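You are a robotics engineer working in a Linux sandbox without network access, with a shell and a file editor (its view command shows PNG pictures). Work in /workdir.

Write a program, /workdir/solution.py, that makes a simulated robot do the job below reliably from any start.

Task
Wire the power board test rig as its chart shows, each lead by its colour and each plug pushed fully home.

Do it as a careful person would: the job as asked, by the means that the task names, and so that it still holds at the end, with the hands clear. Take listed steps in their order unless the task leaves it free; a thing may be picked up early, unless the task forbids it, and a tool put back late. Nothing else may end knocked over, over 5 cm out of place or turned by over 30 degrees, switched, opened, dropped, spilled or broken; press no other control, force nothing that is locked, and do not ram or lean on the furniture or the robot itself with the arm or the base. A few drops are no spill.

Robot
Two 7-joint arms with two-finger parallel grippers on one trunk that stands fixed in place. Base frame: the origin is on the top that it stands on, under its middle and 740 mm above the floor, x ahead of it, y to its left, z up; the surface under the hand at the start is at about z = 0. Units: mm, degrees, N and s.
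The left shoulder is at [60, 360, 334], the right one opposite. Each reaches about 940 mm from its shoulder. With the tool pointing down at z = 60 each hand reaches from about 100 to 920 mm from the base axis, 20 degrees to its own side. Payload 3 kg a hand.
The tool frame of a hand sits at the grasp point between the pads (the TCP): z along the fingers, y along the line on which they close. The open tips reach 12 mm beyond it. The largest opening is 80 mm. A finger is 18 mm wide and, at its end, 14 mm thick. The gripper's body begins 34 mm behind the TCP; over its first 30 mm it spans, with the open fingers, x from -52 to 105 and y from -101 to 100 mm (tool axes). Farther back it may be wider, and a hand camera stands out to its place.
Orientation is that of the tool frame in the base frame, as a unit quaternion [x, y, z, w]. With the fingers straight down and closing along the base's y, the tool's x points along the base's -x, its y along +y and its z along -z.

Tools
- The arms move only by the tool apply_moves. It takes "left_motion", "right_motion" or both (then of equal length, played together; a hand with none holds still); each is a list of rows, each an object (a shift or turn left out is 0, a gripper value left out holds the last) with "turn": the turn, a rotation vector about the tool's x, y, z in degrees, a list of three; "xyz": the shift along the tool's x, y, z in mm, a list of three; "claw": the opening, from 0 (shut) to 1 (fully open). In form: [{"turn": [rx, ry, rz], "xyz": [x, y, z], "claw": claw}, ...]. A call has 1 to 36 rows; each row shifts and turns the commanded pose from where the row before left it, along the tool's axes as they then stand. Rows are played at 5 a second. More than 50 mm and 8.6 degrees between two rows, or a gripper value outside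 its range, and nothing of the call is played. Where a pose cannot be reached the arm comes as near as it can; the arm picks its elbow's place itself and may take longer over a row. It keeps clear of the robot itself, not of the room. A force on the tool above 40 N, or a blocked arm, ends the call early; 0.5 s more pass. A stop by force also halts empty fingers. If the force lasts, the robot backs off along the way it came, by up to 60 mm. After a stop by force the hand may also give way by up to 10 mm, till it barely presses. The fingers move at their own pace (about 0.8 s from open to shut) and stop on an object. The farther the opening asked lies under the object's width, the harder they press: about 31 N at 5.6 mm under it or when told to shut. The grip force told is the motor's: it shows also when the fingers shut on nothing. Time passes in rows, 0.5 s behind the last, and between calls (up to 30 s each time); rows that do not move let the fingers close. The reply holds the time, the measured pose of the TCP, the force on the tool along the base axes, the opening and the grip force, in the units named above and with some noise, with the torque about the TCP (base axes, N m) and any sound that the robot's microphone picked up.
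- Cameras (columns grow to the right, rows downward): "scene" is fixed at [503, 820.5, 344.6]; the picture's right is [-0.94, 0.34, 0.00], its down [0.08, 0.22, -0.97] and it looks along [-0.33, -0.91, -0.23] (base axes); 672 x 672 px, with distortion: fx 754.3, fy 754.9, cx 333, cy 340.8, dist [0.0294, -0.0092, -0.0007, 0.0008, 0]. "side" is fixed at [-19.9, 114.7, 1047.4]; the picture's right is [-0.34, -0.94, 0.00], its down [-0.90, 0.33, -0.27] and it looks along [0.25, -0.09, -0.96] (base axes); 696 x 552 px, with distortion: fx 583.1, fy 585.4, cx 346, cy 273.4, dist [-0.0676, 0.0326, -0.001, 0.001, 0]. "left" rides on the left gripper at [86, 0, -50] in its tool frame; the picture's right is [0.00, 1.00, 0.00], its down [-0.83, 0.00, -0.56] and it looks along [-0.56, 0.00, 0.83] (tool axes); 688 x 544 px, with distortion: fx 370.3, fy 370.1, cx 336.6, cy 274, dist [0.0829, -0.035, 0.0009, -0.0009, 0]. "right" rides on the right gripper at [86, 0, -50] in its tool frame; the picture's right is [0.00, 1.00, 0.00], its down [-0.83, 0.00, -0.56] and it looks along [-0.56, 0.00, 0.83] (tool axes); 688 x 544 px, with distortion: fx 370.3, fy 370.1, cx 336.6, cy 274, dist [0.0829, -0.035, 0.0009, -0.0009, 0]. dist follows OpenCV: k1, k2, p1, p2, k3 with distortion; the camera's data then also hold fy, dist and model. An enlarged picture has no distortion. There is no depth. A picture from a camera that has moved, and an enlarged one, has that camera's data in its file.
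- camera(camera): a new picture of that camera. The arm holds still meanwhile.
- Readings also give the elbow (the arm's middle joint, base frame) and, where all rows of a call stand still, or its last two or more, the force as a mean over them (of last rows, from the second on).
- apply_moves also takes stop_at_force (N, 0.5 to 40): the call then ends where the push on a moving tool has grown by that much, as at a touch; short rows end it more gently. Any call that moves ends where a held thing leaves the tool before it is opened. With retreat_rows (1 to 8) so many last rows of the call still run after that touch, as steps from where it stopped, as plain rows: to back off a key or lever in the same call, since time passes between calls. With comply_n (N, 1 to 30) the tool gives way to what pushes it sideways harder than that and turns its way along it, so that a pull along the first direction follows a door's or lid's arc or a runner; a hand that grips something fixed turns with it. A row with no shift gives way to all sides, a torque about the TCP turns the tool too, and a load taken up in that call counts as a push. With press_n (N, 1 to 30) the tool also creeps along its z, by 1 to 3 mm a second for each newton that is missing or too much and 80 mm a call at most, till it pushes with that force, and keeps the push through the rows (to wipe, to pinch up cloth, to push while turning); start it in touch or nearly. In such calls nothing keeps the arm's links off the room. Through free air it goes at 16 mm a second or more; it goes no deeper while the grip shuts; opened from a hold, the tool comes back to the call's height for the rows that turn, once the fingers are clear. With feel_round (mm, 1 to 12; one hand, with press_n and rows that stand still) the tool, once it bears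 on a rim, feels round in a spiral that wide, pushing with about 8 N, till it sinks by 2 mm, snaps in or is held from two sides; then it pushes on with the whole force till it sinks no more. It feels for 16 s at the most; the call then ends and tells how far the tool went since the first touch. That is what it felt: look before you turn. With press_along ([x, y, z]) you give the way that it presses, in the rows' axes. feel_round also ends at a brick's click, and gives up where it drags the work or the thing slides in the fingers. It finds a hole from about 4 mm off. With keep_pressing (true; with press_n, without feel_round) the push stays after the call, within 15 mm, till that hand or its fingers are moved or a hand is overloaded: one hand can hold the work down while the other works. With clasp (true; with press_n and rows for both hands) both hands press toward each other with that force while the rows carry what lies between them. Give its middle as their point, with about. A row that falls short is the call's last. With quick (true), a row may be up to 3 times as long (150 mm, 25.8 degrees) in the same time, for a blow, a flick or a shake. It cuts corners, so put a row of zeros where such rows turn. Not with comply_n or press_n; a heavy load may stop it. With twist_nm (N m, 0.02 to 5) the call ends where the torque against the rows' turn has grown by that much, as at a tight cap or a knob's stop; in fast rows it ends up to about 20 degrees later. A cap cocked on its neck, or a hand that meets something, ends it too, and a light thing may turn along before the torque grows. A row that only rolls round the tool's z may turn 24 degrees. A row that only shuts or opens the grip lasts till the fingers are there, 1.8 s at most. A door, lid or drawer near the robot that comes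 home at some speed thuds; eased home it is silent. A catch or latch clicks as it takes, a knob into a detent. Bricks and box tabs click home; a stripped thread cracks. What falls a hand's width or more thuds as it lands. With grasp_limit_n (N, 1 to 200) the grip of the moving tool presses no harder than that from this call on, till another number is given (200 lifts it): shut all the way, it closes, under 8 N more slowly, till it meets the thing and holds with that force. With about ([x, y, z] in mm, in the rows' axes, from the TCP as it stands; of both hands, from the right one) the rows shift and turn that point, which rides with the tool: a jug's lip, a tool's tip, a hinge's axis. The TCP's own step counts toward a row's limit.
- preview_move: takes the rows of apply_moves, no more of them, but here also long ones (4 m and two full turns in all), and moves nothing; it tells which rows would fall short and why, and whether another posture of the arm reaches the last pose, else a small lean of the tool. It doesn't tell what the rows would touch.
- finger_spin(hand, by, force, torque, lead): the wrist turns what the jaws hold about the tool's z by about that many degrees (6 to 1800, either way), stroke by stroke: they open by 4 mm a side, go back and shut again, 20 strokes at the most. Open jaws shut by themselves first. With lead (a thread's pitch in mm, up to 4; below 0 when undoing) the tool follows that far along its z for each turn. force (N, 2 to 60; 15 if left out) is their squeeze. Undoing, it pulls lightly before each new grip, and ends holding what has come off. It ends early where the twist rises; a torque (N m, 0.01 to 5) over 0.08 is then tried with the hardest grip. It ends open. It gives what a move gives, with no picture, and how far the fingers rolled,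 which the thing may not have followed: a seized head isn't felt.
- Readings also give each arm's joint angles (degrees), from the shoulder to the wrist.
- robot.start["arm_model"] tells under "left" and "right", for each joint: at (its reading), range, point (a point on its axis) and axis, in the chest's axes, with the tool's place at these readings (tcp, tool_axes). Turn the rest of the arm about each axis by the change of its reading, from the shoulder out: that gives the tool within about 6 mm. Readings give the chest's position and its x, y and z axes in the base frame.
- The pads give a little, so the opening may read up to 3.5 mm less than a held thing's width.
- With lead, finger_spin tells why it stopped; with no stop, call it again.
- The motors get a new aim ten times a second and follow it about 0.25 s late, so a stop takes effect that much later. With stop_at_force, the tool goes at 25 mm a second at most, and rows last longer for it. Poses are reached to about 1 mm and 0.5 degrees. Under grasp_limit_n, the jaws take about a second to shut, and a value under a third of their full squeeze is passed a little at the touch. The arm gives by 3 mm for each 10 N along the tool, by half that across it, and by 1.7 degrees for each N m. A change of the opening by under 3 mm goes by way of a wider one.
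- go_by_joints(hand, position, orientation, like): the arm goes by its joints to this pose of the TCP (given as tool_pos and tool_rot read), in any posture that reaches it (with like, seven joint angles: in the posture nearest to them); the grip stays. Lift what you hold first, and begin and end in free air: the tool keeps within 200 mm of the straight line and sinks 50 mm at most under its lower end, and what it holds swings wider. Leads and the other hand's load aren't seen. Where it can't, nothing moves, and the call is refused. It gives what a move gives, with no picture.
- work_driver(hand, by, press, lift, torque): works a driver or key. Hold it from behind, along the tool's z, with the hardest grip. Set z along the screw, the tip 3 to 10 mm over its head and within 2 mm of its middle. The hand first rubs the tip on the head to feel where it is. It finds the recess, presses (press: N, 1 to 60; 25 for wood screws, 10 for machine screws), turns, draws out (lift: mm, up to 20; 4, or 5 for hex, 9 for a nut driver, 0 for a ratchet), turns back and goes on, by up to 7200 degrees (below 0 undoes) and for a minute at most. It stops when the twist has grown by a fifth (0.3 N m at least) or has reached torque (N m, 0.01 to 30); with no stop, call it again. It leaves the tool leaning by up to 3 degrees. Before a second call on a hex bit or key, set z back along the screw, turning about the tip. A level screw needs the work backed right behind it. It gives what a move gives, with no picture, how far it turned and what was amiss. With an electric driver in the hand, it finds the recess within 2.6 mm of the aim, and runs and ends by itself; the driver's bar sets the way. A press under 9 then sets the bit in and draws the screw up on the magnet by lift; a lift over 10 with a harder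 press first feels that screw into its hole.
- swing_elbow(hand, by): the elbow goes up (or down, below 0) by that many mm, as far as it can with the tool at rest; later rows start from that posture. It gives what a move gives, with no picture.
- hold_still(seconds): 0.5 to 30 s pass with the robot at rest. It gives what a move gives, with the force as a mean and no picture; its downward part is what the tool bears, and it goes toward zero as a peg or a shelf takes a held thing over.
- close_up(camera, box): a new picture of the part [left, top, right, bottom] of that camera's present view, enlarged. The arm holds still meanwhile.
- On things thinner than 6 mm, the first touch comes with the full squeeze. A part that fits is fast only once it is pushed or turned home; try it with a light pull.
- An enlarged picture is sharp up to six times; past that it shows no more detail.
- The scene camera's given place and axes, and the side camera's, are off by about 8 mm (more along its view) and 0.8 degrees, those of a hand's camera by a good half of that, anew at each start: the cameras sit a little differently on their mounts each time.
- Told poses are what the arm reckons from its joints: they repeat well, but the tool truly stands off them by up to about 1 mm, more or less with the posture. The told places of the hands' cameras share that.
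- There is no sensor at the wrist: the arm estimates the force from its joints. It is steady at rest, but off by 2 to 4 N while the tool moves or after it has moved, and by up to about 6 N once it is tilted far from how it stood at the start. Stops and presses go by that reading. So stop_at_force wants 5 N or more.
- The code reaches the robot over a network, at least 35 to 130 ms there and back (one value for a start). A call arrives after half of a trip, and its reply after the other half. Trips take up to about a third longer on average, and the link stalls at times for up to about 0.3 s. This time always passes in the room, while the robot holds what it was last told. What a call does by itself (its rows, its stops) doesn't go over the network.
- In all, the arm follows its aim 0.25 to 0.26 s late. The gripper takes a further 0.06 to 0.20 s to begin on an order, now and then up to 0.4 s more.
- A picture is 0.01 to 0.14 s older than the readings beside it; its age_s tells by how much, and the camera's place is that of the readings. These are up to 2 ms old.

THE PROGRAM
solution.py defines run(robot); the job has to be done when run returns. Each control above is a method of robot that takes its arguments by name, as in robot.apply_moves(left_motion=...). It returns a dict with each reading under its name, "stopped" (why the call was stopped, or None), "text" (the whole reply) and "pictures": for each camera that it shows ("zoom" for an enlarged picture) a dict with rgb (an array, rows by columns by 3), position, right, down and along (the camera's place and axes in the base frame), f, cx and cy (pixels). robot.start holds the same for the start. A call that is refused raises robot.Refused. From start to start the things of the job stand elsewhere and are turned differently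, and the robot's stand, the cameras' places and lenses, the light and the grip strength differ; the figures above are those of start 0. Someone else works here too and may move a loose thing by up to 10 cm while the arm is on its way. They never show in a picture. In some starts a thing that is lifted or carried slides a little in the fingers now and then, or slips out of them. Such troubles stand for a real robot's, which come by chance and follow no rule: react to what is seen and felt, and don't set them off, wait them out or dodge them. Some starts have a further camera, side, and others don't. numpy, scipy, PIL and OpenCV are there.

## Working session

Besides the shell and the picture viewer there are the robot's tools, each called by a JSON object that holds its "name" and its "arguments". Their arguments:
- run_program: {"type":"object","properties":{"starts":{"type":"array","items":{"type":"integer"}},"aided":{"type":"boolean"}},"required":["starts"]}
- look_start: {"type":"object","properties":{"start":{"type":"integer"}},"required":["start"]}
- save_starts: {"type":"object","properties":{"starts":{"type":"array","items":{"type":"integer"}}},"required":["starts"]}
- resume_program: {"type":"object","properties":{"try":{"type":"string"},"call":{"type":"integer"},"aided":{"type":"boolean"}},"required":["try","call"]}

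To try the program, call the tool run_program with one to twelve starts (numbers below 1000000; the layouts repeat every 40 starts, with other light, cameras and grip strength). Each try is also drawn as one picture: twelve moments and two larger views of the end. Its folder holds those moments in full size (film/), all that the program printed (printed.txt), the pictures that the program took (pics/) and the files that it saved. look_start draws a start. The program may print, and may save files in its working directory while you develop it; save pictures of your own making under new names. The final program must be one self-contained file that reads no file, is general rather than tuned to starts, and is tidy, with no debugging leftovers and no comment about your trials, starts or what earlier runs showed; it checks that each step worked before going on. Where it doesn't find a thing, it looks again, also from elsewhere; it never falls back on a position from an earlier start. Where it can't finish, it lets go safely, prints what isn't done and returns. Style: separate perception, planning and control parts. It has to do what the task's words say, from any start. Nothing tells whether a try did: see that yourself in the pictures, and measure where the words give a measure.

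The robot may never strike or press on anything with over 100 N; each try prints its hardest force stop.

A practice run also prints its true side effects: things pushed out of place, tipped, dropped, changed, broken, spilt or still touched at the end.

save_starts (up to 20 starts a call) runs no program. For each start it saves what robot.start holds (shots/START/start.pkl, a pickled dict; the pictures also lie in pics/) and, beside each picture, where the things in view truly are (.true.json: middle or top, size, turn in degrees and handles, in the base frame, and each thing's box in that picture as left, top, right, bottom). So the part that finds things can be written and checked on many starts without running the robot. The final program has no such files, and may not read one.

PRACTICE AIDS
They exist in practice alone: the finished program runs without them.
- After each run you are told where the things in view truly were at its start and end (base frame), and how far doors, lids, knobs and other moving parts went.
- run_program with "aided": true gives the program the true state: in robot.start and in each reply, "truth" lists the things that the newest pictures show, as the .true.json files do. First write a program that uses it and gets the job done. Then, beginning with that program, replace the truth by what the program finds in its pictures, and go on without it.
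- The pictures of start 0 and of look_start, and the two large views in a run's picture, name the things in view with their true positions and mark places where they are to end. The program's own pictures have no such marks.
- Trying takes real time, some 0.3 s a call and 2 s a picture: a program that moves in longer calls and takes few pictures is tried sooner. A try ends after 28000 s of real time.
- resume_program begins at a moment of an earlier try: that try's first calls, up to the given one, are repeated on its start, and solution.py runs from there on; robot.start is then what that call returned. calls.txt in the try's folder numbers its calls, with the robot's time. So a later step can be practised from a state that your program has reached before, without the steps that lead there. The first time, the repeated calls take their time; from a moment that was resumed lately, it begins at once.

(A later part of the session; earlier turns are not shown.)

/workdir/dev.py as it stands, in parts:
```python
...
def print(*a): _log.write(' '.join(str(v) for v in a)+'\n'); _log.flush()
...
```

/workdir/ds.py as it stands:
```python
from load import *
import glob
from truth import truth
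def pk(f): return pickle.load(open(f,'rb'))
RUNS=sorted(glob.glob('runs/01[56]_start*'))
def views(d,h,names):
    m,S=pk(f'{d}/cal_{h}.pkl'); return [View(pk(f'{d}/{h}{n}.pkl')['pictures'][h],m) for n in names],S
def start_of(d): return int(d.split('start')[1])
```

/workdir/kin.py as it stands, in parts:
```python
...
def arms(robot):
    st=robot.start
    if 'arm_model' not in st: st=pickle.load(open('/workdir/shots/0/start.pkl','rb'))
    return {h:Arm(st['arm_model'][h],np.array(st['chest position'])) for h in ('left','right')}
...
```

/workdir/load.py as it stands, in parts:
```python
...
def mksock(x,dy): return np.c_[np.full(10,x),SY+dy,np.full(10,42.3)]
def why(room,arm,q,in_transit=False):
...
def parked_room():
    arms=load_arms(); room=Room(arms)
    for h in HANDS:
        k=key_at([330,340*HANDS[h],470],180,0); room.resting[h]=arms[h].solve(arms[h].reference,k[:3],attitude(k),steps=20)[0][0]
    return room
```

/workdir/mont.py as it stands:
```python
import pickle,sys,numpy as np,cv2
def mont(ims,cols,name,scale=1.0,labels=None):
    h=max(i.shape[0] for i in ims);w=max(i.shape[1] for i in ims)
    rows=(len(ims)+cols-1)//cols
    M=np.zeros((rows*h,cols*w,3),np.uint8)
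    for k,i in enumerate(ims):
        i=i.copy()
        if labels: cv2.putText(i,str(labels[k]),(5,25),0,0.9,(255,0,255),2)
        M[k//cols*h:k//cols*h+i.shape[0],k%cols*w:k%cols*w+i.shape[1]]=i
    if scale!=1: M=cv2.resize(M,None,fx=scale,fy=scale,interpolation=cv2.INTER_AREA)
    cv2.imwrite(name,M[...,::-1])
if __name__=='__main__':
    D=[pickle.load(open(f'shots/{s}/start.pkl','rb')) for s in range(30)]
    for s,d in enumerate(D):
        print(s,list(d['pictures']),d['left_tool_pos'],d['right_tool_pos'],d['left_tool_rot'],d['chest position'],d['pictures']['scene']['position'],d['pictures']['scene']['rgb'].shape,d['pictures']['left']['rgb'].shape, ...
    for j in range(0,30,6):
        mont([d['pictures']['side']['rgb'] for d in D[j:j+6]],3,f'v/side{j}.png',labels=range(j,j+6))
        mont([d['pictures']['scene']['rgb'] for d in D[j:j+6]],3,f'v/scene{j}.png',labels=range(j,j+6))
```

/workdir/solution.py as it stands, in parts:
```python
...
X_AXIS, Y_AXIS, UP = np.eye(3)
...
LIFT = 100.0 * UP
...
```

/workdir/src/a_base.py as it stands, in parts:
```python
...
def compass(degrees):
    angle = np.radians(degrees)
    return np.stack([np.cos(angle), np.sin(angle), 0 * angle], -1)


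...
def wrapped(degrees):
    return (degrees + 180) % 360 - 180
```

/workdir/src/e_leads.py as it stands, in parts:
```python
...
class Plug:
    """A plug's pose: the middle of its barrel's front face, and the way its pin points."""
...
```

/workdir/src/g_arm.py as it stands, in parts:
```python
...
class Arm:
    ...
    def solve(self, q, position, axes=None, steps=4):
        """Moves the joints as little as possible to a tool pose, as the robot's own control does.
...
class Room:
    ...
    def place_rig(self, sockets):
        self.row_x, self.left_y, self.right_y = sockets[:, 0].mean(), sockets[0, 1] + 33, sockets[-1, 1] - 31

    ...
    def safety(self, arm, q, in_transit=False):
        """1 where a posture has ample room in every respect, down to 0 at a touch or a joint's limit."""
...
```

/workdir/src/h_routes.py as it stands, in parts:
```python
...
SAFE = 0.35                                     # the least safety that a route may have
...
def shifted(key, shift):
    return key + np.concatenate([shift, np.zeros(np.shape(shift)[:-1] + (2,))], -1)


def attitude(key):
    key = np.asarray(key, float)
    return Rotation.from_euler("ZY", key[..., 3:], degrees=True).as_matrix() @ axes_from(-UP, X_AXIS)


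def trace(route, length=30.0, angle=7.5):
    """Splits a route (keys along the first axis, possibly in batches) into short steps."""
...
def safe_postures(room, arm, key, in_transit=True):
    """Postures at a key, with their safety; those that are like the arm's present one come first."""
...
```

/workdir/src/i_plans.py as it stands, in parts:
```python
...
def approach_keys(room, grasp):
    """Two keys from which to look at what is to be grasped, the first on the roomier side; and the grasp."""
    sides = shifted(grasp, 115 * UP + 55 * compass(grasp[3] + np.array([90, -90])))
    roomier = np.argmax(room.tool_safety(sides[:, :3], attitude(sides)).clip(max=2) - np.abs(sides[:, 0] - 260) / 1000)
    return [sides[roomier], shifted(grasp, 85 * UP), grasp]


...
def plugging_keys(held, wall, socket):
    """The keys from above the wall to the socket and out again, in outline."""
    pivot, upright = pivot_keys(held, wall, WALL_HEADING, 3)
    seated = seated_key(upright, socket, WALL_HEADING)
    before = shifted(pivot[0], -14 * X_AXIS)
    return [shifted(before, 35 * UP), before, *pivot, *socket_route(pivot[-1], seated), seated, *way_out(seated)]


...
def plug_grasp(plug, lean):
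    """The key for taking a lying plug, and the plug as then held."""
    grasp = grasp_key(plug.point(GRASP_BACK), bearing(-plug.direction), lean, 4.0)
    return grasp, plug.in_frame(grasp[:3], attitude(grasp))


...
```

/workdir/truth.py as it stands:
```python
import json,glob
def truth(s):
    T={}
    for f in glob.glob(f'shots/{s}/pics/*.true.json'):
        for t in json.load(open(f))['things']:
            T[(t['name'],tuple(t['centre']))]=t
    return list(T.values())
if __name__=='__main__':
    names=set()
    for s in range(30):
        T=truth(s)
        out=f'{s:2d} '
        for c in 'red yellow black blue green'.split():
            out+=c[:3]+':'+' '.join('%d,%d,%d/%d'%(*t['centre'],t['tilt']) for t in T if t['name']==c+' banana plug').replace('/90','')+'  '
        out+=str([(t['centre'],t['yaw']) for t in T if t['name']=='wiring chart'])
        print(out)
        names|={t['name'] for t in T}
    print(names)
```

```bash
cd /workdir; cat >> load.py <<'E'
def walk(room,arm,q,route):
    q=np.atleast_2d(q)
    for n,(a,b) in enumerate(zip(route[:-1],route[1:])):
        for key in trace([a,b],35,9):
            q,e=arm.solve(q,key[:3],attitude(key),steps=3)
            if room.safety(arm,q)[0]<SAFE or e[0]>1.6: return f'leg {n}/{len(route)-1} key {key.round()} q {q[0].round()} {why(room,arm,q)} e {e[0]:.1f}'
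    return 'ok'
E
cat > t3.py <<'E'
from ds import *
room=parked_room(); arms=room.arms
for (x,dy),(px,py,psi),i in [((358,-50),(267,-245,-100),9),((357,-100),(254,-344,-90),9),((307,50),(145,210,90),0),((307,50),(132,-112,-90),2),((307,50),(229,249,90),1)]:
    S=mksock(x,dy); room.place_rig(S); s=S[i]; p=Plug(np.array([px,py,5.5]),compass(psi))
    g,held=plug_grasp(p,0); A=approach_keys(room,g); O=plugging_keys(held,s-19.5*X_AXIS,s); print(p,s)
    for h,a in arms.items():
        Q,_=safe_postures(room,a,A[0])
        sh=(g[3]+wrapped(180-g[3])-180)*np.array([0,0,0,1,0])
        for q in Q[:4]: print('  ',h,q.round(),walk(room,a,q,A+[shifted(g,LIFT)]+[k+sh for k in O]))
E
python3 t3.py
```

```text
Plug(front=array([ 267. , -245. ,    5.5]), direction=array([-0.17, -0.98, -0.  ]), score=0) [ 358.  -284.6   42.3]
   left [ 68.  25.   7. 117.  -4.  38. -22.] leg 12/13 key [ 330. -285.  201.  180.  -14.] q [71. 38. -9. 82. 20. 68. 55.] otherarm:wr 0.02 e 0.0
   left [ 64.  25.  11. 117.  -7.  38. -20.] leg 12/13 key [ 330. -285.  201.  180.  -14.] q [68. 38. -5. 82. 17. 67. 56.] otherarm:wr 0.02 e 0.0
   left [ 55.  26.  20. 117. -14.  39. -16.] leg 12/13 key [ 330. -285.  201.  180.  -14.] q [61. 38.  4. 82. 11. 67. 59.] otherarm:wr 0.02 e 0.0
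   left [ 49.  27.  26. 117. -18.  40. -13.] leg 12/13 key [ 330. -285.  201.  180.  -14.] q [57. 38. 10. 82.  7. 66. 62.] otherarm:wr 0.02 e 0.0
   right [ -41.  -14.   73.  161. -149.  -27.  -77.] leg 0/13 key [ 244. -220.  114.   80.    0.] q [ -70.  -11.   98.  157. -152.  -24.  -77.] j6 0.92 e 2.6
Plug(front=array([ 254. , -344. ,    5.5]), direction=array([ 0., -1., -0.]), score=0) [ 357.  -334.6   42.3]
   left [ 67.  45.   4.  82.  -3.  53. -18.] leg 12/13 key [ 329. -335.  201.  180.  -14.] q [70. 49. -7. 64. 19. 75. 59.] otherarm:wr -0.37 e 0.0
   left [ 72.  45.  -2.  82.   2.  53. -21.] leg 12/13 key [ 329. -335.  201.  180.  -14.] q [ 74.  49. -13.  64.  23.  76.  57.] otherarm:wr -0.37 e 0.0
   left [ 54.  47.  21.  81. -18.  55. -11.] leg 12/13 key [ 329. -335.  201.  180.  -14.] q [59. 49. 10. 64.  5. 73. 65.] otherarm:wr -0.37 e 0.0
   left [ 53.  48.  22.  81. -20.  55. -10.] leg 12/13 key [ 329. -335.  201.  180.  -14.] q [58. 49. 12. 64.  4. 73. 65.] otherarm:wr -0.37 e 0.0
   right [-67.  14.  85. 154. 150. -28. -45.] leg 1/13 key [ 254. -323.   42.   90.    0.] q [ 19.  10.  13. 168. 121.  -3.   1.] j4 0.56 e 7.7
   right [ 117.  -10. -102.  153.  159.  -27.  -56.] leg 0/13 key [ 254. -323.   98.   90.    0.] q [ 119.   -6. -100.  162.  161.  -18.  -54.] j5 0.32 e 0.0
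   right [  79.    9.  -77.  152. -159.  -27. -106.] leg 0/13 key [ 282. -323.  114.   90.    0.] q [  82.    7.  -79.  157. -161.  -22. -105.] j5 0.31 e 0.0
Plug(front=array([145. , 210. ,   5.5]), direction=array([0., 1., 0.]), score=0) [307.  282.3  42.3]
   left [ -38.  -15.   77.  160. -147.  -27.  -81.] leg 1/13 key [145. 189.  42. -90.   0.] q [-126.  -10.  164.  169. -123.   -3. -106.] j3 0.00 e 14.7
   right [ 74.  21.   1. 124.  -1.  35. -14.] leg 3/13 key [ 179.  223.   66. -123.   -4.] q [ 82.  33.  -4. 114.   5.  37.  17.] otherbase:body 0.31 e 0.0
   right [ 68.  21.   8. 124.  -5.  36. -11.] leg 3/13 key [ 179.  223.   66. -123.   -4.] q [ 76.  33.   2. 114.   0.  36.  21.] otherbase:body 0.31 e 0.0
   right [ 63.  21.  12. 124.  -8.  36.  -9.] leg 3/13 key [ 179.  223.   66. -123.   -4.] q [ 72.  33.   6. 114.  -3.  37.  23.] otherbase:body 0.31 e 0.0
   right [ 61.  21.  15. 124.  -9.  36.  -8.] leg 3/13 key [ 179.  223.   66. -123.   -4.] q [ 70.  33.   8. 114.  -5.  37.  24.] otherbase:body 0.31 e 0.0
Plug(front=array([ 132. , -112. ,    5.5]), direction=array([ 0., -1., -0.]), score=0) [307.  160.   42.3]
   left [ 71.   8.   3. 144.  -1.  28. -15.] leg 3/13 key [161. -23.  66. 115.  -3.] q [ 75.  11.   0. 154.   1.  17.   9.] trunk:body 0.06 e 0.0
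   left [ 55.   9.  18. 144.  -6.  28. -12.] leg 3/13 key [161. -23.  66. 115.  -3.] q [ 59.  12.  14. 154.  -8.  17.  15.] trunk:body 0.06 e 0.0
   left [ 50.   9.  23. 144.  -7.  28. -10.] leg 3/13 key [161. -23.  66. 115.  -3.] q [ 54.  12.  18. 154. -11.  17.  18.] trunk:body 0.06 e 0.0
   left [ 48.   9.  25. 144.  -8.  28. -10.] leg 3/13 key [161. -23.  66. 115.  -3.] q [ 53.  12.  19. 154. -12.  18.  18.] trunk:body 0.06 e 0.0
   right [  3. -53.  82. 168.  74.  56. 107.] leg 0/13 key [132. -91.  98.  90.   0.] q [ 12. -52.  90. 170.  82.  53. 114.] trunk:fore 0.28 e 0.0
   right [  3. -52.  82. 168.  73.  55. 107.] leg 0/13 key [132. -91.  98.  90.   0.] q [ 12. -51.  89. 170.  82.  52. 114.] trunk:fore 0.30 e 0.0
   right [  1. -60.  84. 168.  77.  62. 105.] leg 0/13 key [132. -91.  98.  90.   0.] q [ 12. -59.  91. 170.  85.  60. 113.] trunk:fore 0.19 e 0.0
   right [  4. -47.  80. 168.  70.  50. 109.] leg 1/13 key [132. -91.  70.  90.   0.] q [  3. -42.  99. 168.  86.  42. 110.] trunk:fore -0.12 e 0.1
Plug(front=array([229. , 249. ,   5.5]), direction=array([0., 1., 0.]), score=0) [307.  238.2  42.3]
   left [-36.  11.  74. 151. 157. -28. -32.] leg 1/13 key [229. 228.  14. -90.   0.] q [ 63.  19.  -5. 162. 127.   2.  21.] furn:body 0.87 e 3.9
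   left [-34.  10.  71. 151. 159. -27. -35.] leg 1/13 key [229. 228.  14. -90.   0.] q [ 63.  19.  -5. 162. 127.   2.  21.] furn:body 0.87 e 3.6
   left [ 103.   15.  -82.  152. -148.  -29.  -98.] leg 1/13 key [229. 228.  42. -90.   0.] q [  44.   12.  -26.  167. -115.   -6. -136.] j4 0.74 e 2.9
   right [ 68.  29.   1. 110.  -1.  41. -20.] leg 12/13 key [ 279.  238.  201. -180.  -14.] q [ 76.  27. -11. 101.  20.  60.  55.] otherarm:wr 0.03 e 0.0
   right [ 63.  29.   7. 110.  -5.  41. -18.] leg 12/13 key [ 279.  238.  201. -180.  -14.] q [ 71.  26.  -5. 101.  18.  60.  57.] otherarm:wr 0.03 e 0.0
   right [ 61.  29.   9. 110.  -7.  41. -17.] leg 12/13 key [ 279.  238.  201. -180.  -14.] q [ 69.  26.  -3. 101.  16.  59.  57.] otherarm:wr 0.03 e 0.0
   right [ 59.  30.  11. 110.  -8.  42. -16.] leg 12/13 key [ 279.  238.  201. -180.  -14.] q [ 67.  26.  -1. 101.  15.  59.  58.] otherarm:wr 0.03 e 0.0
```

```bash
cd /workdir; rm -f v/a.png; python3 - <<'E'
import pickle
from mont import mont
ims=[]
for s in (0,1,3,5,7,9):
    d=pickle.load(open(f'shots/{s}/start.pkl','rb')); ims.append(d['pictures']['scene']['rgb'])
mont(ims,3,'v/a.png',scale=0.75)
E
```

```text
(no output)
```

View /workdir/v/a.png

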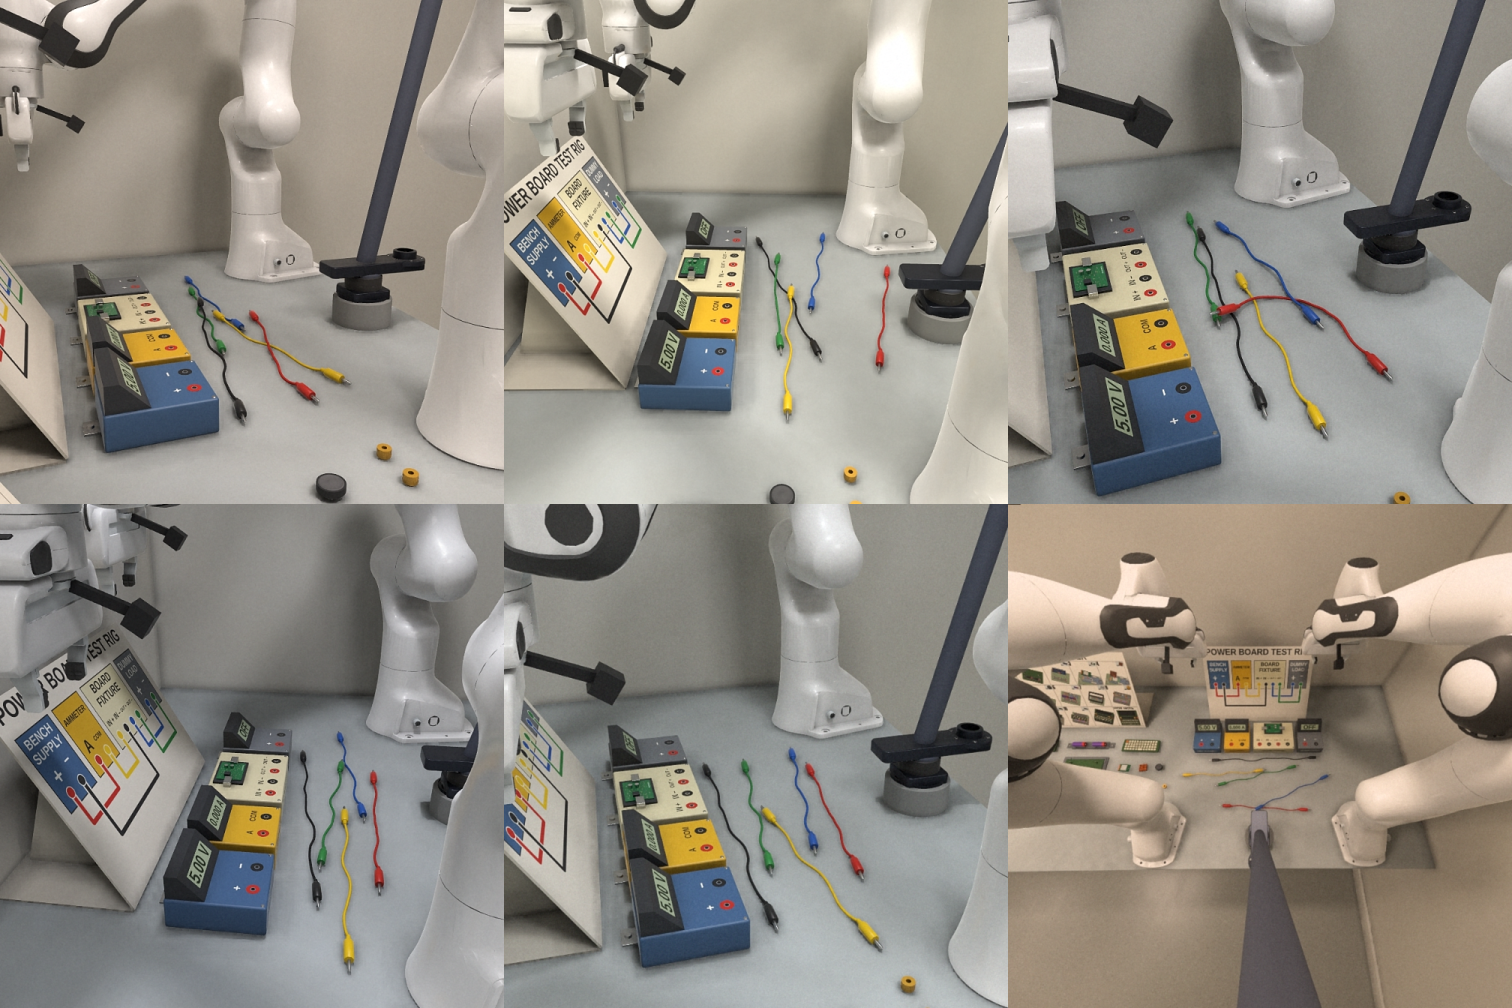

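```bash
cd /workdir && ls -la . src runs && wc -l src/*.py && cat src/a_base.py src/b_view.py src/c_sockets.py
```

```text
.:
total 128
drwxr-xr-x  8 agent agent  4096 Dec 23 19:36 .
drwxr-xr-x 22 root  root   4096 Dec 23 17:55 ..
-rw-r--r--  1 agent agent  1915 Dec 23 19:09 dev.py
-rw-r--r--  1 agent agent   318 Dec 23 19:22 ds.py
-rw-r--r--  1 agent agent  1329 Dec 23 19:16 e1.py
-rw-r--r--  1 agent agent  1094 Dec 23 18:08 geo.py
-rw-r--r--  1 agent agent  4893 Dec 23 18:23 kin.py
-rw-r--r--  1 agent agent  2283 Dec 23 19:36 load.py
-rw-r--r--  1 agent agent  1197 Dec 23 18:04 mont.py
drwxr-xr-x  2 agent agent  4096 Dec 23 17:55 pics
drwxr-xr-x 36 agent agent  4096 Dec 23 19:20 runs
drwxr-xr-x 32 agent agent  4096 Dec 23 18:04 shots
-rw-r--r--  1 agent agent 37179 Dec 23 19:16 solution.py
drwxr-xr-x  2 agent agent  4096 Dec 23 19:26 src
drwxr-xr-x  3 agent agent  4096 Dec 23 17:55 start0
-rw-r--r--  1 agent agent   929 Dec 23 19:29 t.py
-rw-r--r--  1 agent agent   934 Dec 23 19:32 t2.py
-rw-r--r--  1 agent agent   647 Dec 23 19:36 t3.py
-rw-r--r--  1 agent agent   679 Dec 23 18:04 truth.py
drwxr-xr-x  2 agent agent  4096 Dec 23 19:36 v
-rw-r--r--  1 agent agent   339 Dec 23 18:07 vw.py
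-rw-r--r--  1 agent agent  2950 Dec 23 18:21 xlib.py

runs:
total 144
drwxr-xr-x 36 agent agent 4096 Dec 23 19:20 .
drwxr-xr-x  8 agent agent 4096 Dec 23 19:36 ..
drwxr-xr-x  4 agent agent 4096 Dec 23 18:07 003_start0
drwxr-xr-x  4 agent agent 4096 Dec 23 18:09 004_start0
drwxr-xr-x  4 agent agent 4096 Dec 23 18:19 005_start0
drwxr-xr-x  4 agent agent 4096 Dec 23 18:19 005_start15
drwxr-xr-x  4 agent agent 4096 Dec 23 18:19 005_start2
drwxr-xr-x  4 agent agent 4096 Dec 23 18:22 006_start0
drwxr-xr-x  4 agent agent 4096 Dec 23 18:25 007_start0
drwxr-xr-x  4 agent agent 4096 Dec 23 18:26 008_start0
drwxr-xr-x  4 agent agent 4096 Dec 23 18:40 009_start0
drwxr-xr-x  4 agent agent 4096 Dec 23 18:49 010_start0
drwxr-xr-x  4 agent agent 4096 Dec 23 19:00 011_start0
drwxr-xr-x  4 agent agent 4096 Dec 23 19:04 012_start0
drwxr-xr-x  4 agent agent 4096 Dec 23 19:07 013_start1
drwxr-xr-x  4 agent agent 4096 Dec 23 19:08 013_start10
drwxr-xr-x  4 agent agent 4096 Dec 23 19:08 013_start11
drwxr-xr-x  4 agent agent 4096 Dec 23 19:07 013_start13
drwxr-xr-x  4 agent agent 4096 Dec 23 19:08 013_start15
drwxr-xr-x  4 agent agent 4096 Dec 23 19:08 013_start2
drwxr-xr-x  4 agent agent 4096 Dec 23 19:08 013_start22
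drwxr-xr-x  4 agent agent 4096 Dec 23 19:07 013_start23
drwxr-xr-x  4 agent agent 4096 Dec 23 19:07 013_start3
drwxr-xr-x  4 agent agent 4096 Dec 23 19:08 013_start4
drwxr-xr-x  4 agent agent 4096 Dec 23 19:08 013_start5
drwxr-xr-x  4 agent agent 4096 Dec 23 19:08 013_start9
drwxr-xr-x  4 agent agent 4096 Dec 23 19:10 014_start0
drwxr-xr-x  4 agent agent 4096 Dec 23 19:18 015_start2
drwxr-xr-x  4 agent agent 4096 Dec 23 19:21 016_start1
drwxr-xr-x  4 agent agent 4096 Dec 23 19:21 016_start10
drwxr-xr-x  4 agent agent 4096 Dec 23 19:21 016_start11
drwxr-xr-x  4 agent agent 4096 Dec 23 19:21 016_start15
drwxr-xr-x  4 agent agent 4096 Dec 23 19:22 016_start22
drwxr-xr-x  4 agent agent 4096 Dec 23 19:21 016_start3
drwxr-xr-x  4 agent agent 4096 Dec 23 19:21 016_start5
drwxr-xr-x  4 agent agent 4096 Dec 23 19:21 016_start9

src:
total 76
drwxr-xr-x 2 agent agent  4096 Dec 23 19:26 .
drwxr-xr-x 8 agent agent  4096 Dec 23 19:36 ..
-rw-r--r-- 1 agent agent  2054 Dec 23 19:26 a_base.py
-rw-r--r-- 1 agent agent  4400 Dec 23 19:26 b_view.py
-rw-r--r-- 1 agent agent  4380 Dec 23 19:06 c_sockets.py
-rw-r--r-- 1 agent agent  2379 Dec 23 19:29 d_things.py
-rw-r--r-- 1 agent agent  6238 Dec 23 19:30 e_leads.py
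-rw-r--r-- 1 agent agent 11151 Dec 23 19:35 g_arm.py
-rw-r--r-- 1 agent agent  4312 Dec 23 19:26 h_routes.py
-rw-r--r-- 1 agent agent  7946 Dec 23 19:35 i_plans.py
-rw-r--r-- 1 agent agent  4439 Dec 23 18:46 m_control.py
   63 src/a_base.py
   88 src/b_view.py
   99 src/c_sockets.py
   47 src/d_things.py
  124 src/e_leads.py
  200 src/g_arm.py
  106 src/h_routes.py
  167 src/i_plans.py
  112 src/m_control.py
 1006 total
"""Wires the power board test rig as its chart shows.

Lengths are in mm and angles in degrees; places are in the robot's base frame.
Parts: geometry, perception, planning, control, and the job itself.
"""
from collections import Counter
from dataclasses import dataclass
from functools import reduce
from itertools import groupby

import cv2
import numpy as np
from scipy import ndimage
from scipy.optimize import least_squares, minimize
from scipy.spatial.transform import Rotation

# ======================================================================================
# Geometry
# ======================================================================================

X_AXIS, Y_AXIS, UP = np.eye(3)
HANDS = {"left": 1.0, "right": -1.0}            # the side (sign of y) of each arm

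# The hand camera in the tool frame; its axes are the columns right, down, along.
CAMERA_AT = np.array([86.0, 0.0, -50.0])
CAMERA_AXES = np.array([[0.0, -0.8265, -0.563], [1.0, 0.0, 0.0], [0.0, -0.563, 0.8265]])

# Sizes of the work.
SOCKET_COUNT = 10
PANEL_Z = 42.3                                  # height of the instruments' socket panels
RING_RADIUS = 8.5                               # the coloured ring round a socket
PLUG_RADIUS, BARREL_LENGTH = 5.5, 30.0          # a plug's coloured barrel
PIN_RADIUS, PIN_LENGTH = 2.0, 16.0
CABLE_RADIUS = 2.2


def unit(v):
    v = np.asarray(v, float)
    return v / np.maximum(np.linalg.norm(v, axis=-1, keepdims=True), 1e-12)


def turn(axis, degrees):
    return Rotation.from_rotvec(unit(axis) * np.radians(degrees)).as_matrix()


def axes_from(z, x):
    """A frame with the given z axis and with its x axis as near to x as can be."""
    z = unit(z)
    x = unit(x - z * np.dot(x, z))
    return np.column_stack([x, np.cross(z, x), z])


def compass(degrees):
    angle = np.radians(degrees)
    return np.stack([np.cos(angle), np.sin(angle), 0 * angle], -1)


def bearing(vector):
    return np.degrees(np.arctan2(vector[..., 1], vector[..., 0]))


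def wrapped(degrees):
    return (degrees + 180) % 360 - 180


# ======================================================================================
# Perception
# ======================================================================================

class View:
    """A picture with its camera's pose, corrected by the calibration of that camera's mount."""

    def __init__(self, picture, mount=np.zeros(6)):
        self.image = np.asarray(picture["rgb"], np.float32)
        self.focal = np.array([picture["f"], picture.get("fy", picture["f"])], float)
        self.centre = np.array([picture["cx"], picture["cy"]], float)
        self.dist = np.asarray(picture.get("dist", np.zeros(5)), float)
        self.told_position = np.asarray(picture["position"], float)
        self.told_axes = Rotation.from_matrix(
            np.column_stack([picture["right"], picture["down"], picture["along"]])).as_matrix()
        self.set_mount(mount)

    def set_mount(self, mount):
        """mount: the camera's shift (mm) and turn (degrees) from its told pose, in its own axes."""
        self.position = self.told_position + self.told_axes @ mount[:3]
        self.axes = self.told_axes @ Rotation.from_rotvec(np.radians(mount[3:])).as_matrix()

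    def project(self, points):
        """Pixels of points; those behind the camera fall far outside the picture."""
        local = (np.asarray(points, float) - self.position) @ self.axes
        depth = np.maximum(local[..., 2], 1e-3)
        x, y = local[..., 0] / depth, local[..., 1] / depth
        k1, k2, p1, p2, k3 = self.dist
        r2 = np.minimum(x * x + y * y, 2.0)
        gain = 1 + r2 * (k1 + r2 * (k2 + r2 * k3))
        u = x * gain + 2 * p1 * x * y + p2 * (r2 + 2 * x * x)
        v = y * gain + p1 * (r2 + 2 * y * y) + 2 * p2 * x * y
        return np.clip(np.stack([u, v], -1) * self.focal + self.centre, -2e4, 2e4)

    def rays(self, pixels):
        pixels = np.asarray(pixels, float)
        matrix = np.array([[self.focal[0], 0, self.centre[0]], [0, self.focal[1], self.centre[1]], [0, 0, 1]])
        flat = cv2.undistortPoints(pixels.reshape(-1, 1, 2), matrix, self.dist).reshape(pixels.shape)
        return unit(np.concatenate([flat, np.ones_like(flat[..., :1])], -1) @ self.axes.T)

    def on_level(self, pixels, z):
        rays = self.rays(pixels)
        return self.position + rays * (z - self.position[2]) / rays[..., 2:]

    def shows(self, points, border=2):
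        pixels = self.project(points)
        size = np.array(self.image.shape[1::-1]) - 1
        return np.all((pixels >= border) & (pixels <= size - border), -1)

    def sample(self, points, image=None):
        """The picture, or an image made from it, at a two-dimensional array of points."""
        pixels = self.project(points).astype(np.float32)
        return cv2.remap(self.image if image is None else image, pixels[..., 0], pixels[..., 1], cv2.INTER_LINEAR,
                         borderMode=cv2.BORDER_REPLICATE)

    def behind_fingers(self, points):
        """Which points the hand's own fingers hide, when these are no more than a third open."""
        corners = np.array([(x, side * y, z) for x in (-13, 13) for side in (-1, 1) for y, z in ((29, 15), (42, -25))])
        pixels = self.project(self.told_position + (corners - CAMERA_AT) @ CAMERA_AXES @ self.told_axes.T)
        mask = np.zeros(self.image.shape[:2], np.float32)
        cv2.fillConvexPoly(mask, cv2.convexHull(pixels.astype(np.int32)), 1.0)
        return self.sample(points, mask) > 0


def level_grid(x_range, y_range, z, step):
    x, y = np.meshgrid(np.arange(*x_range, step), np.arange(*y_range, step), indexing="ij")
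    return np.stack([x, y, np.full_like(x, z)], -1)


def circle_directions(count):
    angles = np.arange(count) * 2 * np.pi / count
    return np.stack([np.cos(angles), np.sin(angles), np.zeros(count)], -1)


def peaks(score, spacing, least):
    """Indices of the local maxima over least, the best first."""
    found = np.argwhere((score == ndimage.maximum_filter(score, spacing)) & (score > least))
    return found[np.argsort(-score[tuple(found.T)])]


def peak_positions(profiles):
    """Where each row is greatest, between its samples."""
    best = np.clip(profiles.argmax(1), 1, profiles.shape[1] - 2)
    before, at, after = (profiles[np.arange(len(best)), best + k] for k in (-1, 0, 1))
    return best + np.clip(0.5 * (before - after) / np.minimum(before - 2 * at + after, -1e-9), -1, 1)


# ---- Sockets -------------------------------------------------------------------------

def disc_contrast(flat, radius, gap):
    """How clearly a disc of that radius (pixels) stands out all round, at each pixel."""
    steps = []
    for direction in circle_directions(12)[:, :2]:
        inner, outer = (np.roll(flat, -np.round(direction * r).astype(int), (0, 1))
                        for r in (radius - gap, radius + gap))
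        steps.append(outer - inner)
    steps = np.array(steps)
    return np.sort(np.sum(steps * unit(steps.mean(0)), -1), 0)[1]


def fit_ring(view, guess):
    """The middle of the socket ring near guess and the share of its rim seen, or None."""
    directions = circle_directions(48)
    middle = np.array(guess, float)
    radius = RING_RADIUS
    for reach in (3.5, 2.0):
        radii = np.arange(radius - reach, radius + reach + 0.01, 0.125)
        points = middle + directions[:, None] * radii[:, None]
        colours = view.sample(points)
        across = unit(np.median(colours[:, -1] - colours[:, 0], 0))
        slope = ndimage.gaussian_filter1d(colours @ across, 3, axis=1, order=1, mode="nearest")
        rim = np.interp(peak_positions(slope), np.arange(len(radii)), radii)
        usable = view.shows(points[:, -1]) & (slope.max(1) > 0.3 * np.median(slope.max(1)))
        design = np.column_stack([directions[:, :2], np.ones(len(rim))])
        good = usable
        for tolerance in (1.5, 0.8, 0.5, 0.35):
            if good.sum() < 16:
                return None
            fit = np.linalg.lstsq(design[good], rim[good], rcond=None)[0]
            good = usable & (np.abs(design @ fit - rim) < tolerance)
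        middle[:2] += fit[:2]
        radius = fit[2]
    return (middle, good.mean()) if abs(radius - RING_RADIUS) < 1.0 else None


def find_rings(view):
    """The middles of the free sockets that a view shows."""
    grid = level_grid((220.0, 480.0), (-480.0, 480.0), PANEL_Z, 0.8)
    flat = np.sqrt(cv2.GaussianBlur(view.sample(grid), (0, 0), 1.0))
    score = disc_contrast(flat, RING_RADIUS / 0.8, 2.4) * view.shows(grid, 12)
    rings = []
    for index in peaks(score, 15, 0.5)[:30]:
        ring = fit_ring(view, grid[tuple(index)])
        if ring and ring[1] > 0.75:
            rings.append(ring[0])
    rings = np.reshape(rings, (-1, 3))
    return rings[largest_row(rings)]


def largest_row(points):
    """Which points lie on the fullest straight row that runs across in front of the robot."""
    best = np.zeros(len(points), bool)
    for point in points:
        for slope in np.linspace(-0.2, 0.2, 21):
            near = np.abs(points[:, 0] - point[0] - slope * (points[:, 1] - point[1])) < 6
            if near.sum() > best.sum():
                best = near
    return best & (best.sum() > 2)


def group_sightings(views):
    """For each socket, from left to right, its (view, pixel) in the views that show it."""
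    groups = []
    for view in views:
        rings = find_rings(view)
        for ring in rings:
            near = [g for g in groups if np.linalg.norm(np.mean(g["places"], 0) - ring) < 17]
            if not near:
                groups.append({"places": [], "seen": []})
                near = groups[-1:]
            near[0]["places"].append(ring)
            near[0]["seen"].append((view, view.project(ring)))
    groups = [g for g in groups if len(g["seen"]) >= 2]
    groups.sort(key=lambda g: -g["places"][0][1])
    return [g["seen"] for g in groups]


def calibrate(views):
    """The camera's mount and the sockets' places that best explain the views, or None if a socket is missing."""
    sightings = group_sightings(views)
    if len(sightings) != SOCKET_COUNT:
        return None

    def misfit(unknowns):
        mount, sockets = unknowns[:6], unknowns[6:].reshape(-1, 3)
        for view in views:
            view.set_mount(mount)
        errors = [view.project(socket) - pixel for socket, seen in zip(sockets, sightings) for view, pixel in seen]
        return np.concatenate([*errors, (sockets[:, 2] - PANEL_Z) * 0.3, mount * 0.02])

    guess = [np.mean([view.on_level(pixel, PANEL_Z) for view, pixel in seen], 0) for seen in sightings]
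    fit = least_squares(misfit, np.concatenate([np.zeros(6), *guess]), loss="soft_l1", f_scale=0.4)
    if np.median(np.abs(misfit(fit.x))) > 0.6:
        return None
    return fit.x[:6], fit.x[6:].reshape(-1, 3)
```

```bash
cd /workdir && cat src/d_things.py src/e_leads.py
```

```text
# ---- Colours and the chart -----------------------------------------------------------

# The leads' colours, as multiples of a neutral grey in the same light.
TINTS = {"red": (1.12, 0.34, 0.31), "yellow": (1.33, 1.10, 0.28), "green": (0.39, 0.74, 0.43),
         "blue": (0.34, 0.53, 1.00)}
COLOURS = [*TINTS, "black"]


def chroma(tint):
    level = np.mean(tint, -1, keepdims=True)
    return (tint - level) / (level + 0.1)


def colour_shares(image, neutral, width):
    """How far each pixel has each of COLOURS, from 0 to 1. Black is what is dark and under width pixels wide."""
    tint = cv2.GaussianBlur(image, (0, 0), 0.7) / np.asarray(neutral, np.float32)
    typical = chroma(np.array(list(TINTS.values()), np.float32))
    along = chroma(tint) @ unit(typical).T.astype(np.float32)
    shares = np.clip(along / np.linalg.norm(typical, axis=1) * 1.4 - 0.2, 0, 1) * (along == along.max(-1, keepdims=True))
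    level = tint.mean(-1)
    size = 2 * int(width / 2) + 1
    ground = cv2.blur(cv2.morphologyEx(level, cv2.MORPH_CLOSE, np.ones((size, size), np.uint8)), (size, size))
    black = np.clip((0.65 - level / ground) / 0.22, 0, 1) * np.clip(1 - 2 * shares.max(-1), 0, 1)
    return np.dstack([shares, black]).astype(np.float32)


def read_chart(view, sockets):
    """For each colour, the two sockets that the chart joins with it; None if the chart can't be read.

    The chart draws the sockets in the rig's own order, and a line drops from each of them.
    """
    across, height = np.meshgrid(np.arange(380.0, -380.0, -1) + sockets[:, 1].mean(), np.arange(20.0, 220.0))
    sheet = view.sample(np.stack([sockets[:, 0].mean() + 140 + 0.31 * height, across, height], -1))
    paper = np.percentile(sheet[:80, 280:-280].reshape(-1, 3), 70, axis=0)
    shares = colour_shares(sheet, 0.8 * paper, 16)
    votes = Counter()
    for row in np.where(shares.max(-1) > 0.4, shares.argmax(-1), -1):
        runs = [(colour, len(list(run))) for colour, run in groupby(row) if colour >= 0]
        lines = tuple(colour for colour, width in runs if 3 <= width <= 10)
        if sorted(lines) == sorted(2 * list(range(len(COLOURS)))):
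            votes[lines] += 1
    if not votes or max(votes.values()) < 5:
        return None
    lines = np.array(max(votes, key=votes.get))
    return {colour: np.flatnonzero(lines == k).tolist() for k, colour in enumerate(COLOURS)}


# ---- Leads ---------------------------------------------------------------------------

MAP_STEP = 1.25


@dataclass
class Plug:
    """A plug's pose: the middle of its barrel's front face, and the way its pin points."""
    front: np.ndarray
    direction: np.ndarray
    score: float=0

    def point(self, back):
        return self.front - np.multiply.outer(back, self.direction)

    def in_frame(self, position, axes):
        return Plug((self.front - position) @ axes, self.direction @ axes)


class Sight:
    """What a view shows of the leads, in the picture and on a level grid.

    solid tells for points how far they are from the things that can hide the table.
    """

    def __init__(self, view, grid, solid):
        self.view, self.grid = view, grid
        coarse = grid[::3, ::3]
        clear = view.shows(coarse) & ~view.behind_fingers(coarse)
        for share in np.array([0, 15, 36, 60, 85, 110, 150, 200, 250, 300]) / (view.position[2] - grid[0, 0, 2]):
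            if share < 0.9:
                clear &= solid(coarse + share * (view.position - coarse)) > 1
        self.clear = np.kron(clear, np.ones((3, 3), bool))[:grid.shape[0], :grid.shape[1]]
        neutral = np.median(view.sample(coarse)[clear] if clear.any() else view.image.reshape(-1, 3), 0)
        distance = np.linalg.norm(view.position - grid.mean((0, 1)))
        self.shares = colour_shares(view.image, neutral, 30 * view.focal[0] / min(distance, 1.2 * view.position[2]))
        self.maps = {colour: self.sample(colour, grid) * self.clear for colour in COLOURS}

    def sample(self, colour, points):
        return self.view.sample(points, np.ascontiguousarray(self.shares[..., COLOURS.index(colour)]))


def patch_means(flat, cells, headings, along, across):
    """For each cell and heading, a map's mean over a patch: a range along the heading, and one on both sides of it."""
    ahead, aside = np.meshgrid(np.arange(along[0], along[1] + 0.1, 2.5), np.arange(across[0], across[1] + 0.1, 1.5))
    offsets = np.concatenate([ahead + 1j * aside, ahead - 1j * aside]).ravel() / MAP_STEP
    offsets = np.exp(1j * np.radians(headings))[..., None] * offsets
    padded = np.pad(flat, 50)
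    steps = np.round(offsets.real).astype(int) * padded.shape[1] + np.round(offsets.imag).astype(int)
    return padded.ravel()[((cells + 50) @ (padded.shape[1], 1))[:, None, None] + steps].mean(-1)


def spaced(places, scores, least, spacing):
    """Indices of the places that score over least, the best first and none within spacing of a better one."""
    chosen = []
    for index in np.argsort(-scores)[:np.sum(scores > least)]:
        if not chosen or np.linalg.norm(places[chosen] - places[index], axis=1).min() > spacing:
            chosen.append(index)
    return chosen


def spot_plugs(sights, colour):
    """Whatever looks like a plug of that colour lying on the sights' grids, the likeliest first."""
    pattern = [((-12.5, 12.5), (1, 4), 1), ((-15, 15), (8.5, 11.5), -1), ((17, 32), (1, 4), -0.8), ((-27, -17), (1, 1), 0.3)]
    headings = np.arange(0, 360, 10)
    places, scores = [], []
    for sight in sights:
        flat = sight.maps[colour]
        cells = np.argwhere(cv2.blur(flat, (7, 7)) > 0.55)[::2]
        places.append(sight.grid[tuple(cells.T)])
        scores.append(sum(weight * patch_means(flat, cells, headings, *patch) for *patch, weight in pattern))
    places, scores = np.concatenate(places), np.concatenate(scores)
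    directions = compass(headings[scores.argmax(1)])
    return [Plug(places[k] + BARREL_LENGTH / 2 * directions[k], directions[k], scores[k].max())
            for k in spaced(places, scores.max(1), 0.75, 32)]


def outline_contrast(sight, colour, plug, gap):
    """How well the outline of a barrel in that pose lies on an edge of that colour, from 0 to 1."""
    ray = unit(plug.point(BARREL_LENGTH / 2) - sight.view.position)
    side = unit(np.cross(plug.direction, ray))
    far = np.cross(side, plug.direction) * -np.sign(plug.direction @ ray)
    ahead = unit(plug.direction - ray * (plug.direction @ ray))
    stations = plug.point(np.linspace(2, 25, 12))
    angles = np.radians([-55, -45, -35, 35, 45, 55])[:, None]
    rim = plug.front + PLUG_RADIUS * (np.cos(angles) * far + np.sin(angles) * side)
    edge = np.concatenate([stations + PLUG_RADIUS * side, stations - PLUG_RADIUS * side, rim])
    outward = np.repeat([side, -side, ahead], [len(stations), len(stations), len(rim)], 0)
    shares = sight.sample(colour, edge + np.linspace(-gap, gap, 6)[:, None, None] * outward)
    return np.mean(shares[:3] - shares[3:])


def fit_plug(sights, colour, guess):
    """The pose near guess that best fits sights from several places, and how well it fits in the worst one."""
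    def posed(change):
        rise = np.radians(3 * change[4])
        direction = compass(bearing(guess.direction) + 3 * change[3]) * np.cos(rise) + UP * np.sin(rise)
        return Plug(guess.point(BARREL_LENGTH / 2) + slide @ change[:3] + direction * BARREL_LENGTH / 2, direction)

    def misfit(change, gap):
        contrast = np.mean([outline_contrast(sight, colour, posed(change), gap) for sight in sights])
        return 2e-4 * (change[2] ** 2 / 10 + change[4] ** 2) - contrast

    towards = sights[0].view.position - guess.front
    slide = np.column_stack([X_AXIS, Y_AXIS, 2 * towards / towards[2]])
    change = np.zeros(5)
    for gap in (4.0, 2.0, 1.0):
        simplex = change + gap / 2 * np.vstack([np.zeros(5), np.eye(5)])
        change = minimize(misfit, change, (gap,), "Nelder-Mead",
                          options={"initial_simplex": simplex, "xatol": 0.05, "fatol": 1e-3}).x
    return posed(change), min(outline_contrast(sight, colour, posed(change), 2.0) for sight in sights)


class Survey:
    """Where the leads lie, from sights that share a grid."""

    def __init__(self, sights, colours):
        self.grid = sights[0].grid
        nearness = [sight.clear / np.linalg.norm(self.grid - sight.view.position, axis=-1) for sight in sights]
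        best = np.argmax(nearness, 0)
        self.maps = {colour: np.choose(best, [sight.maps[colour] for sight in sights]) for colour in COLOURS}
        self.plugs = {colour: spot_plugs(sights, colour) for colour in colours}
```

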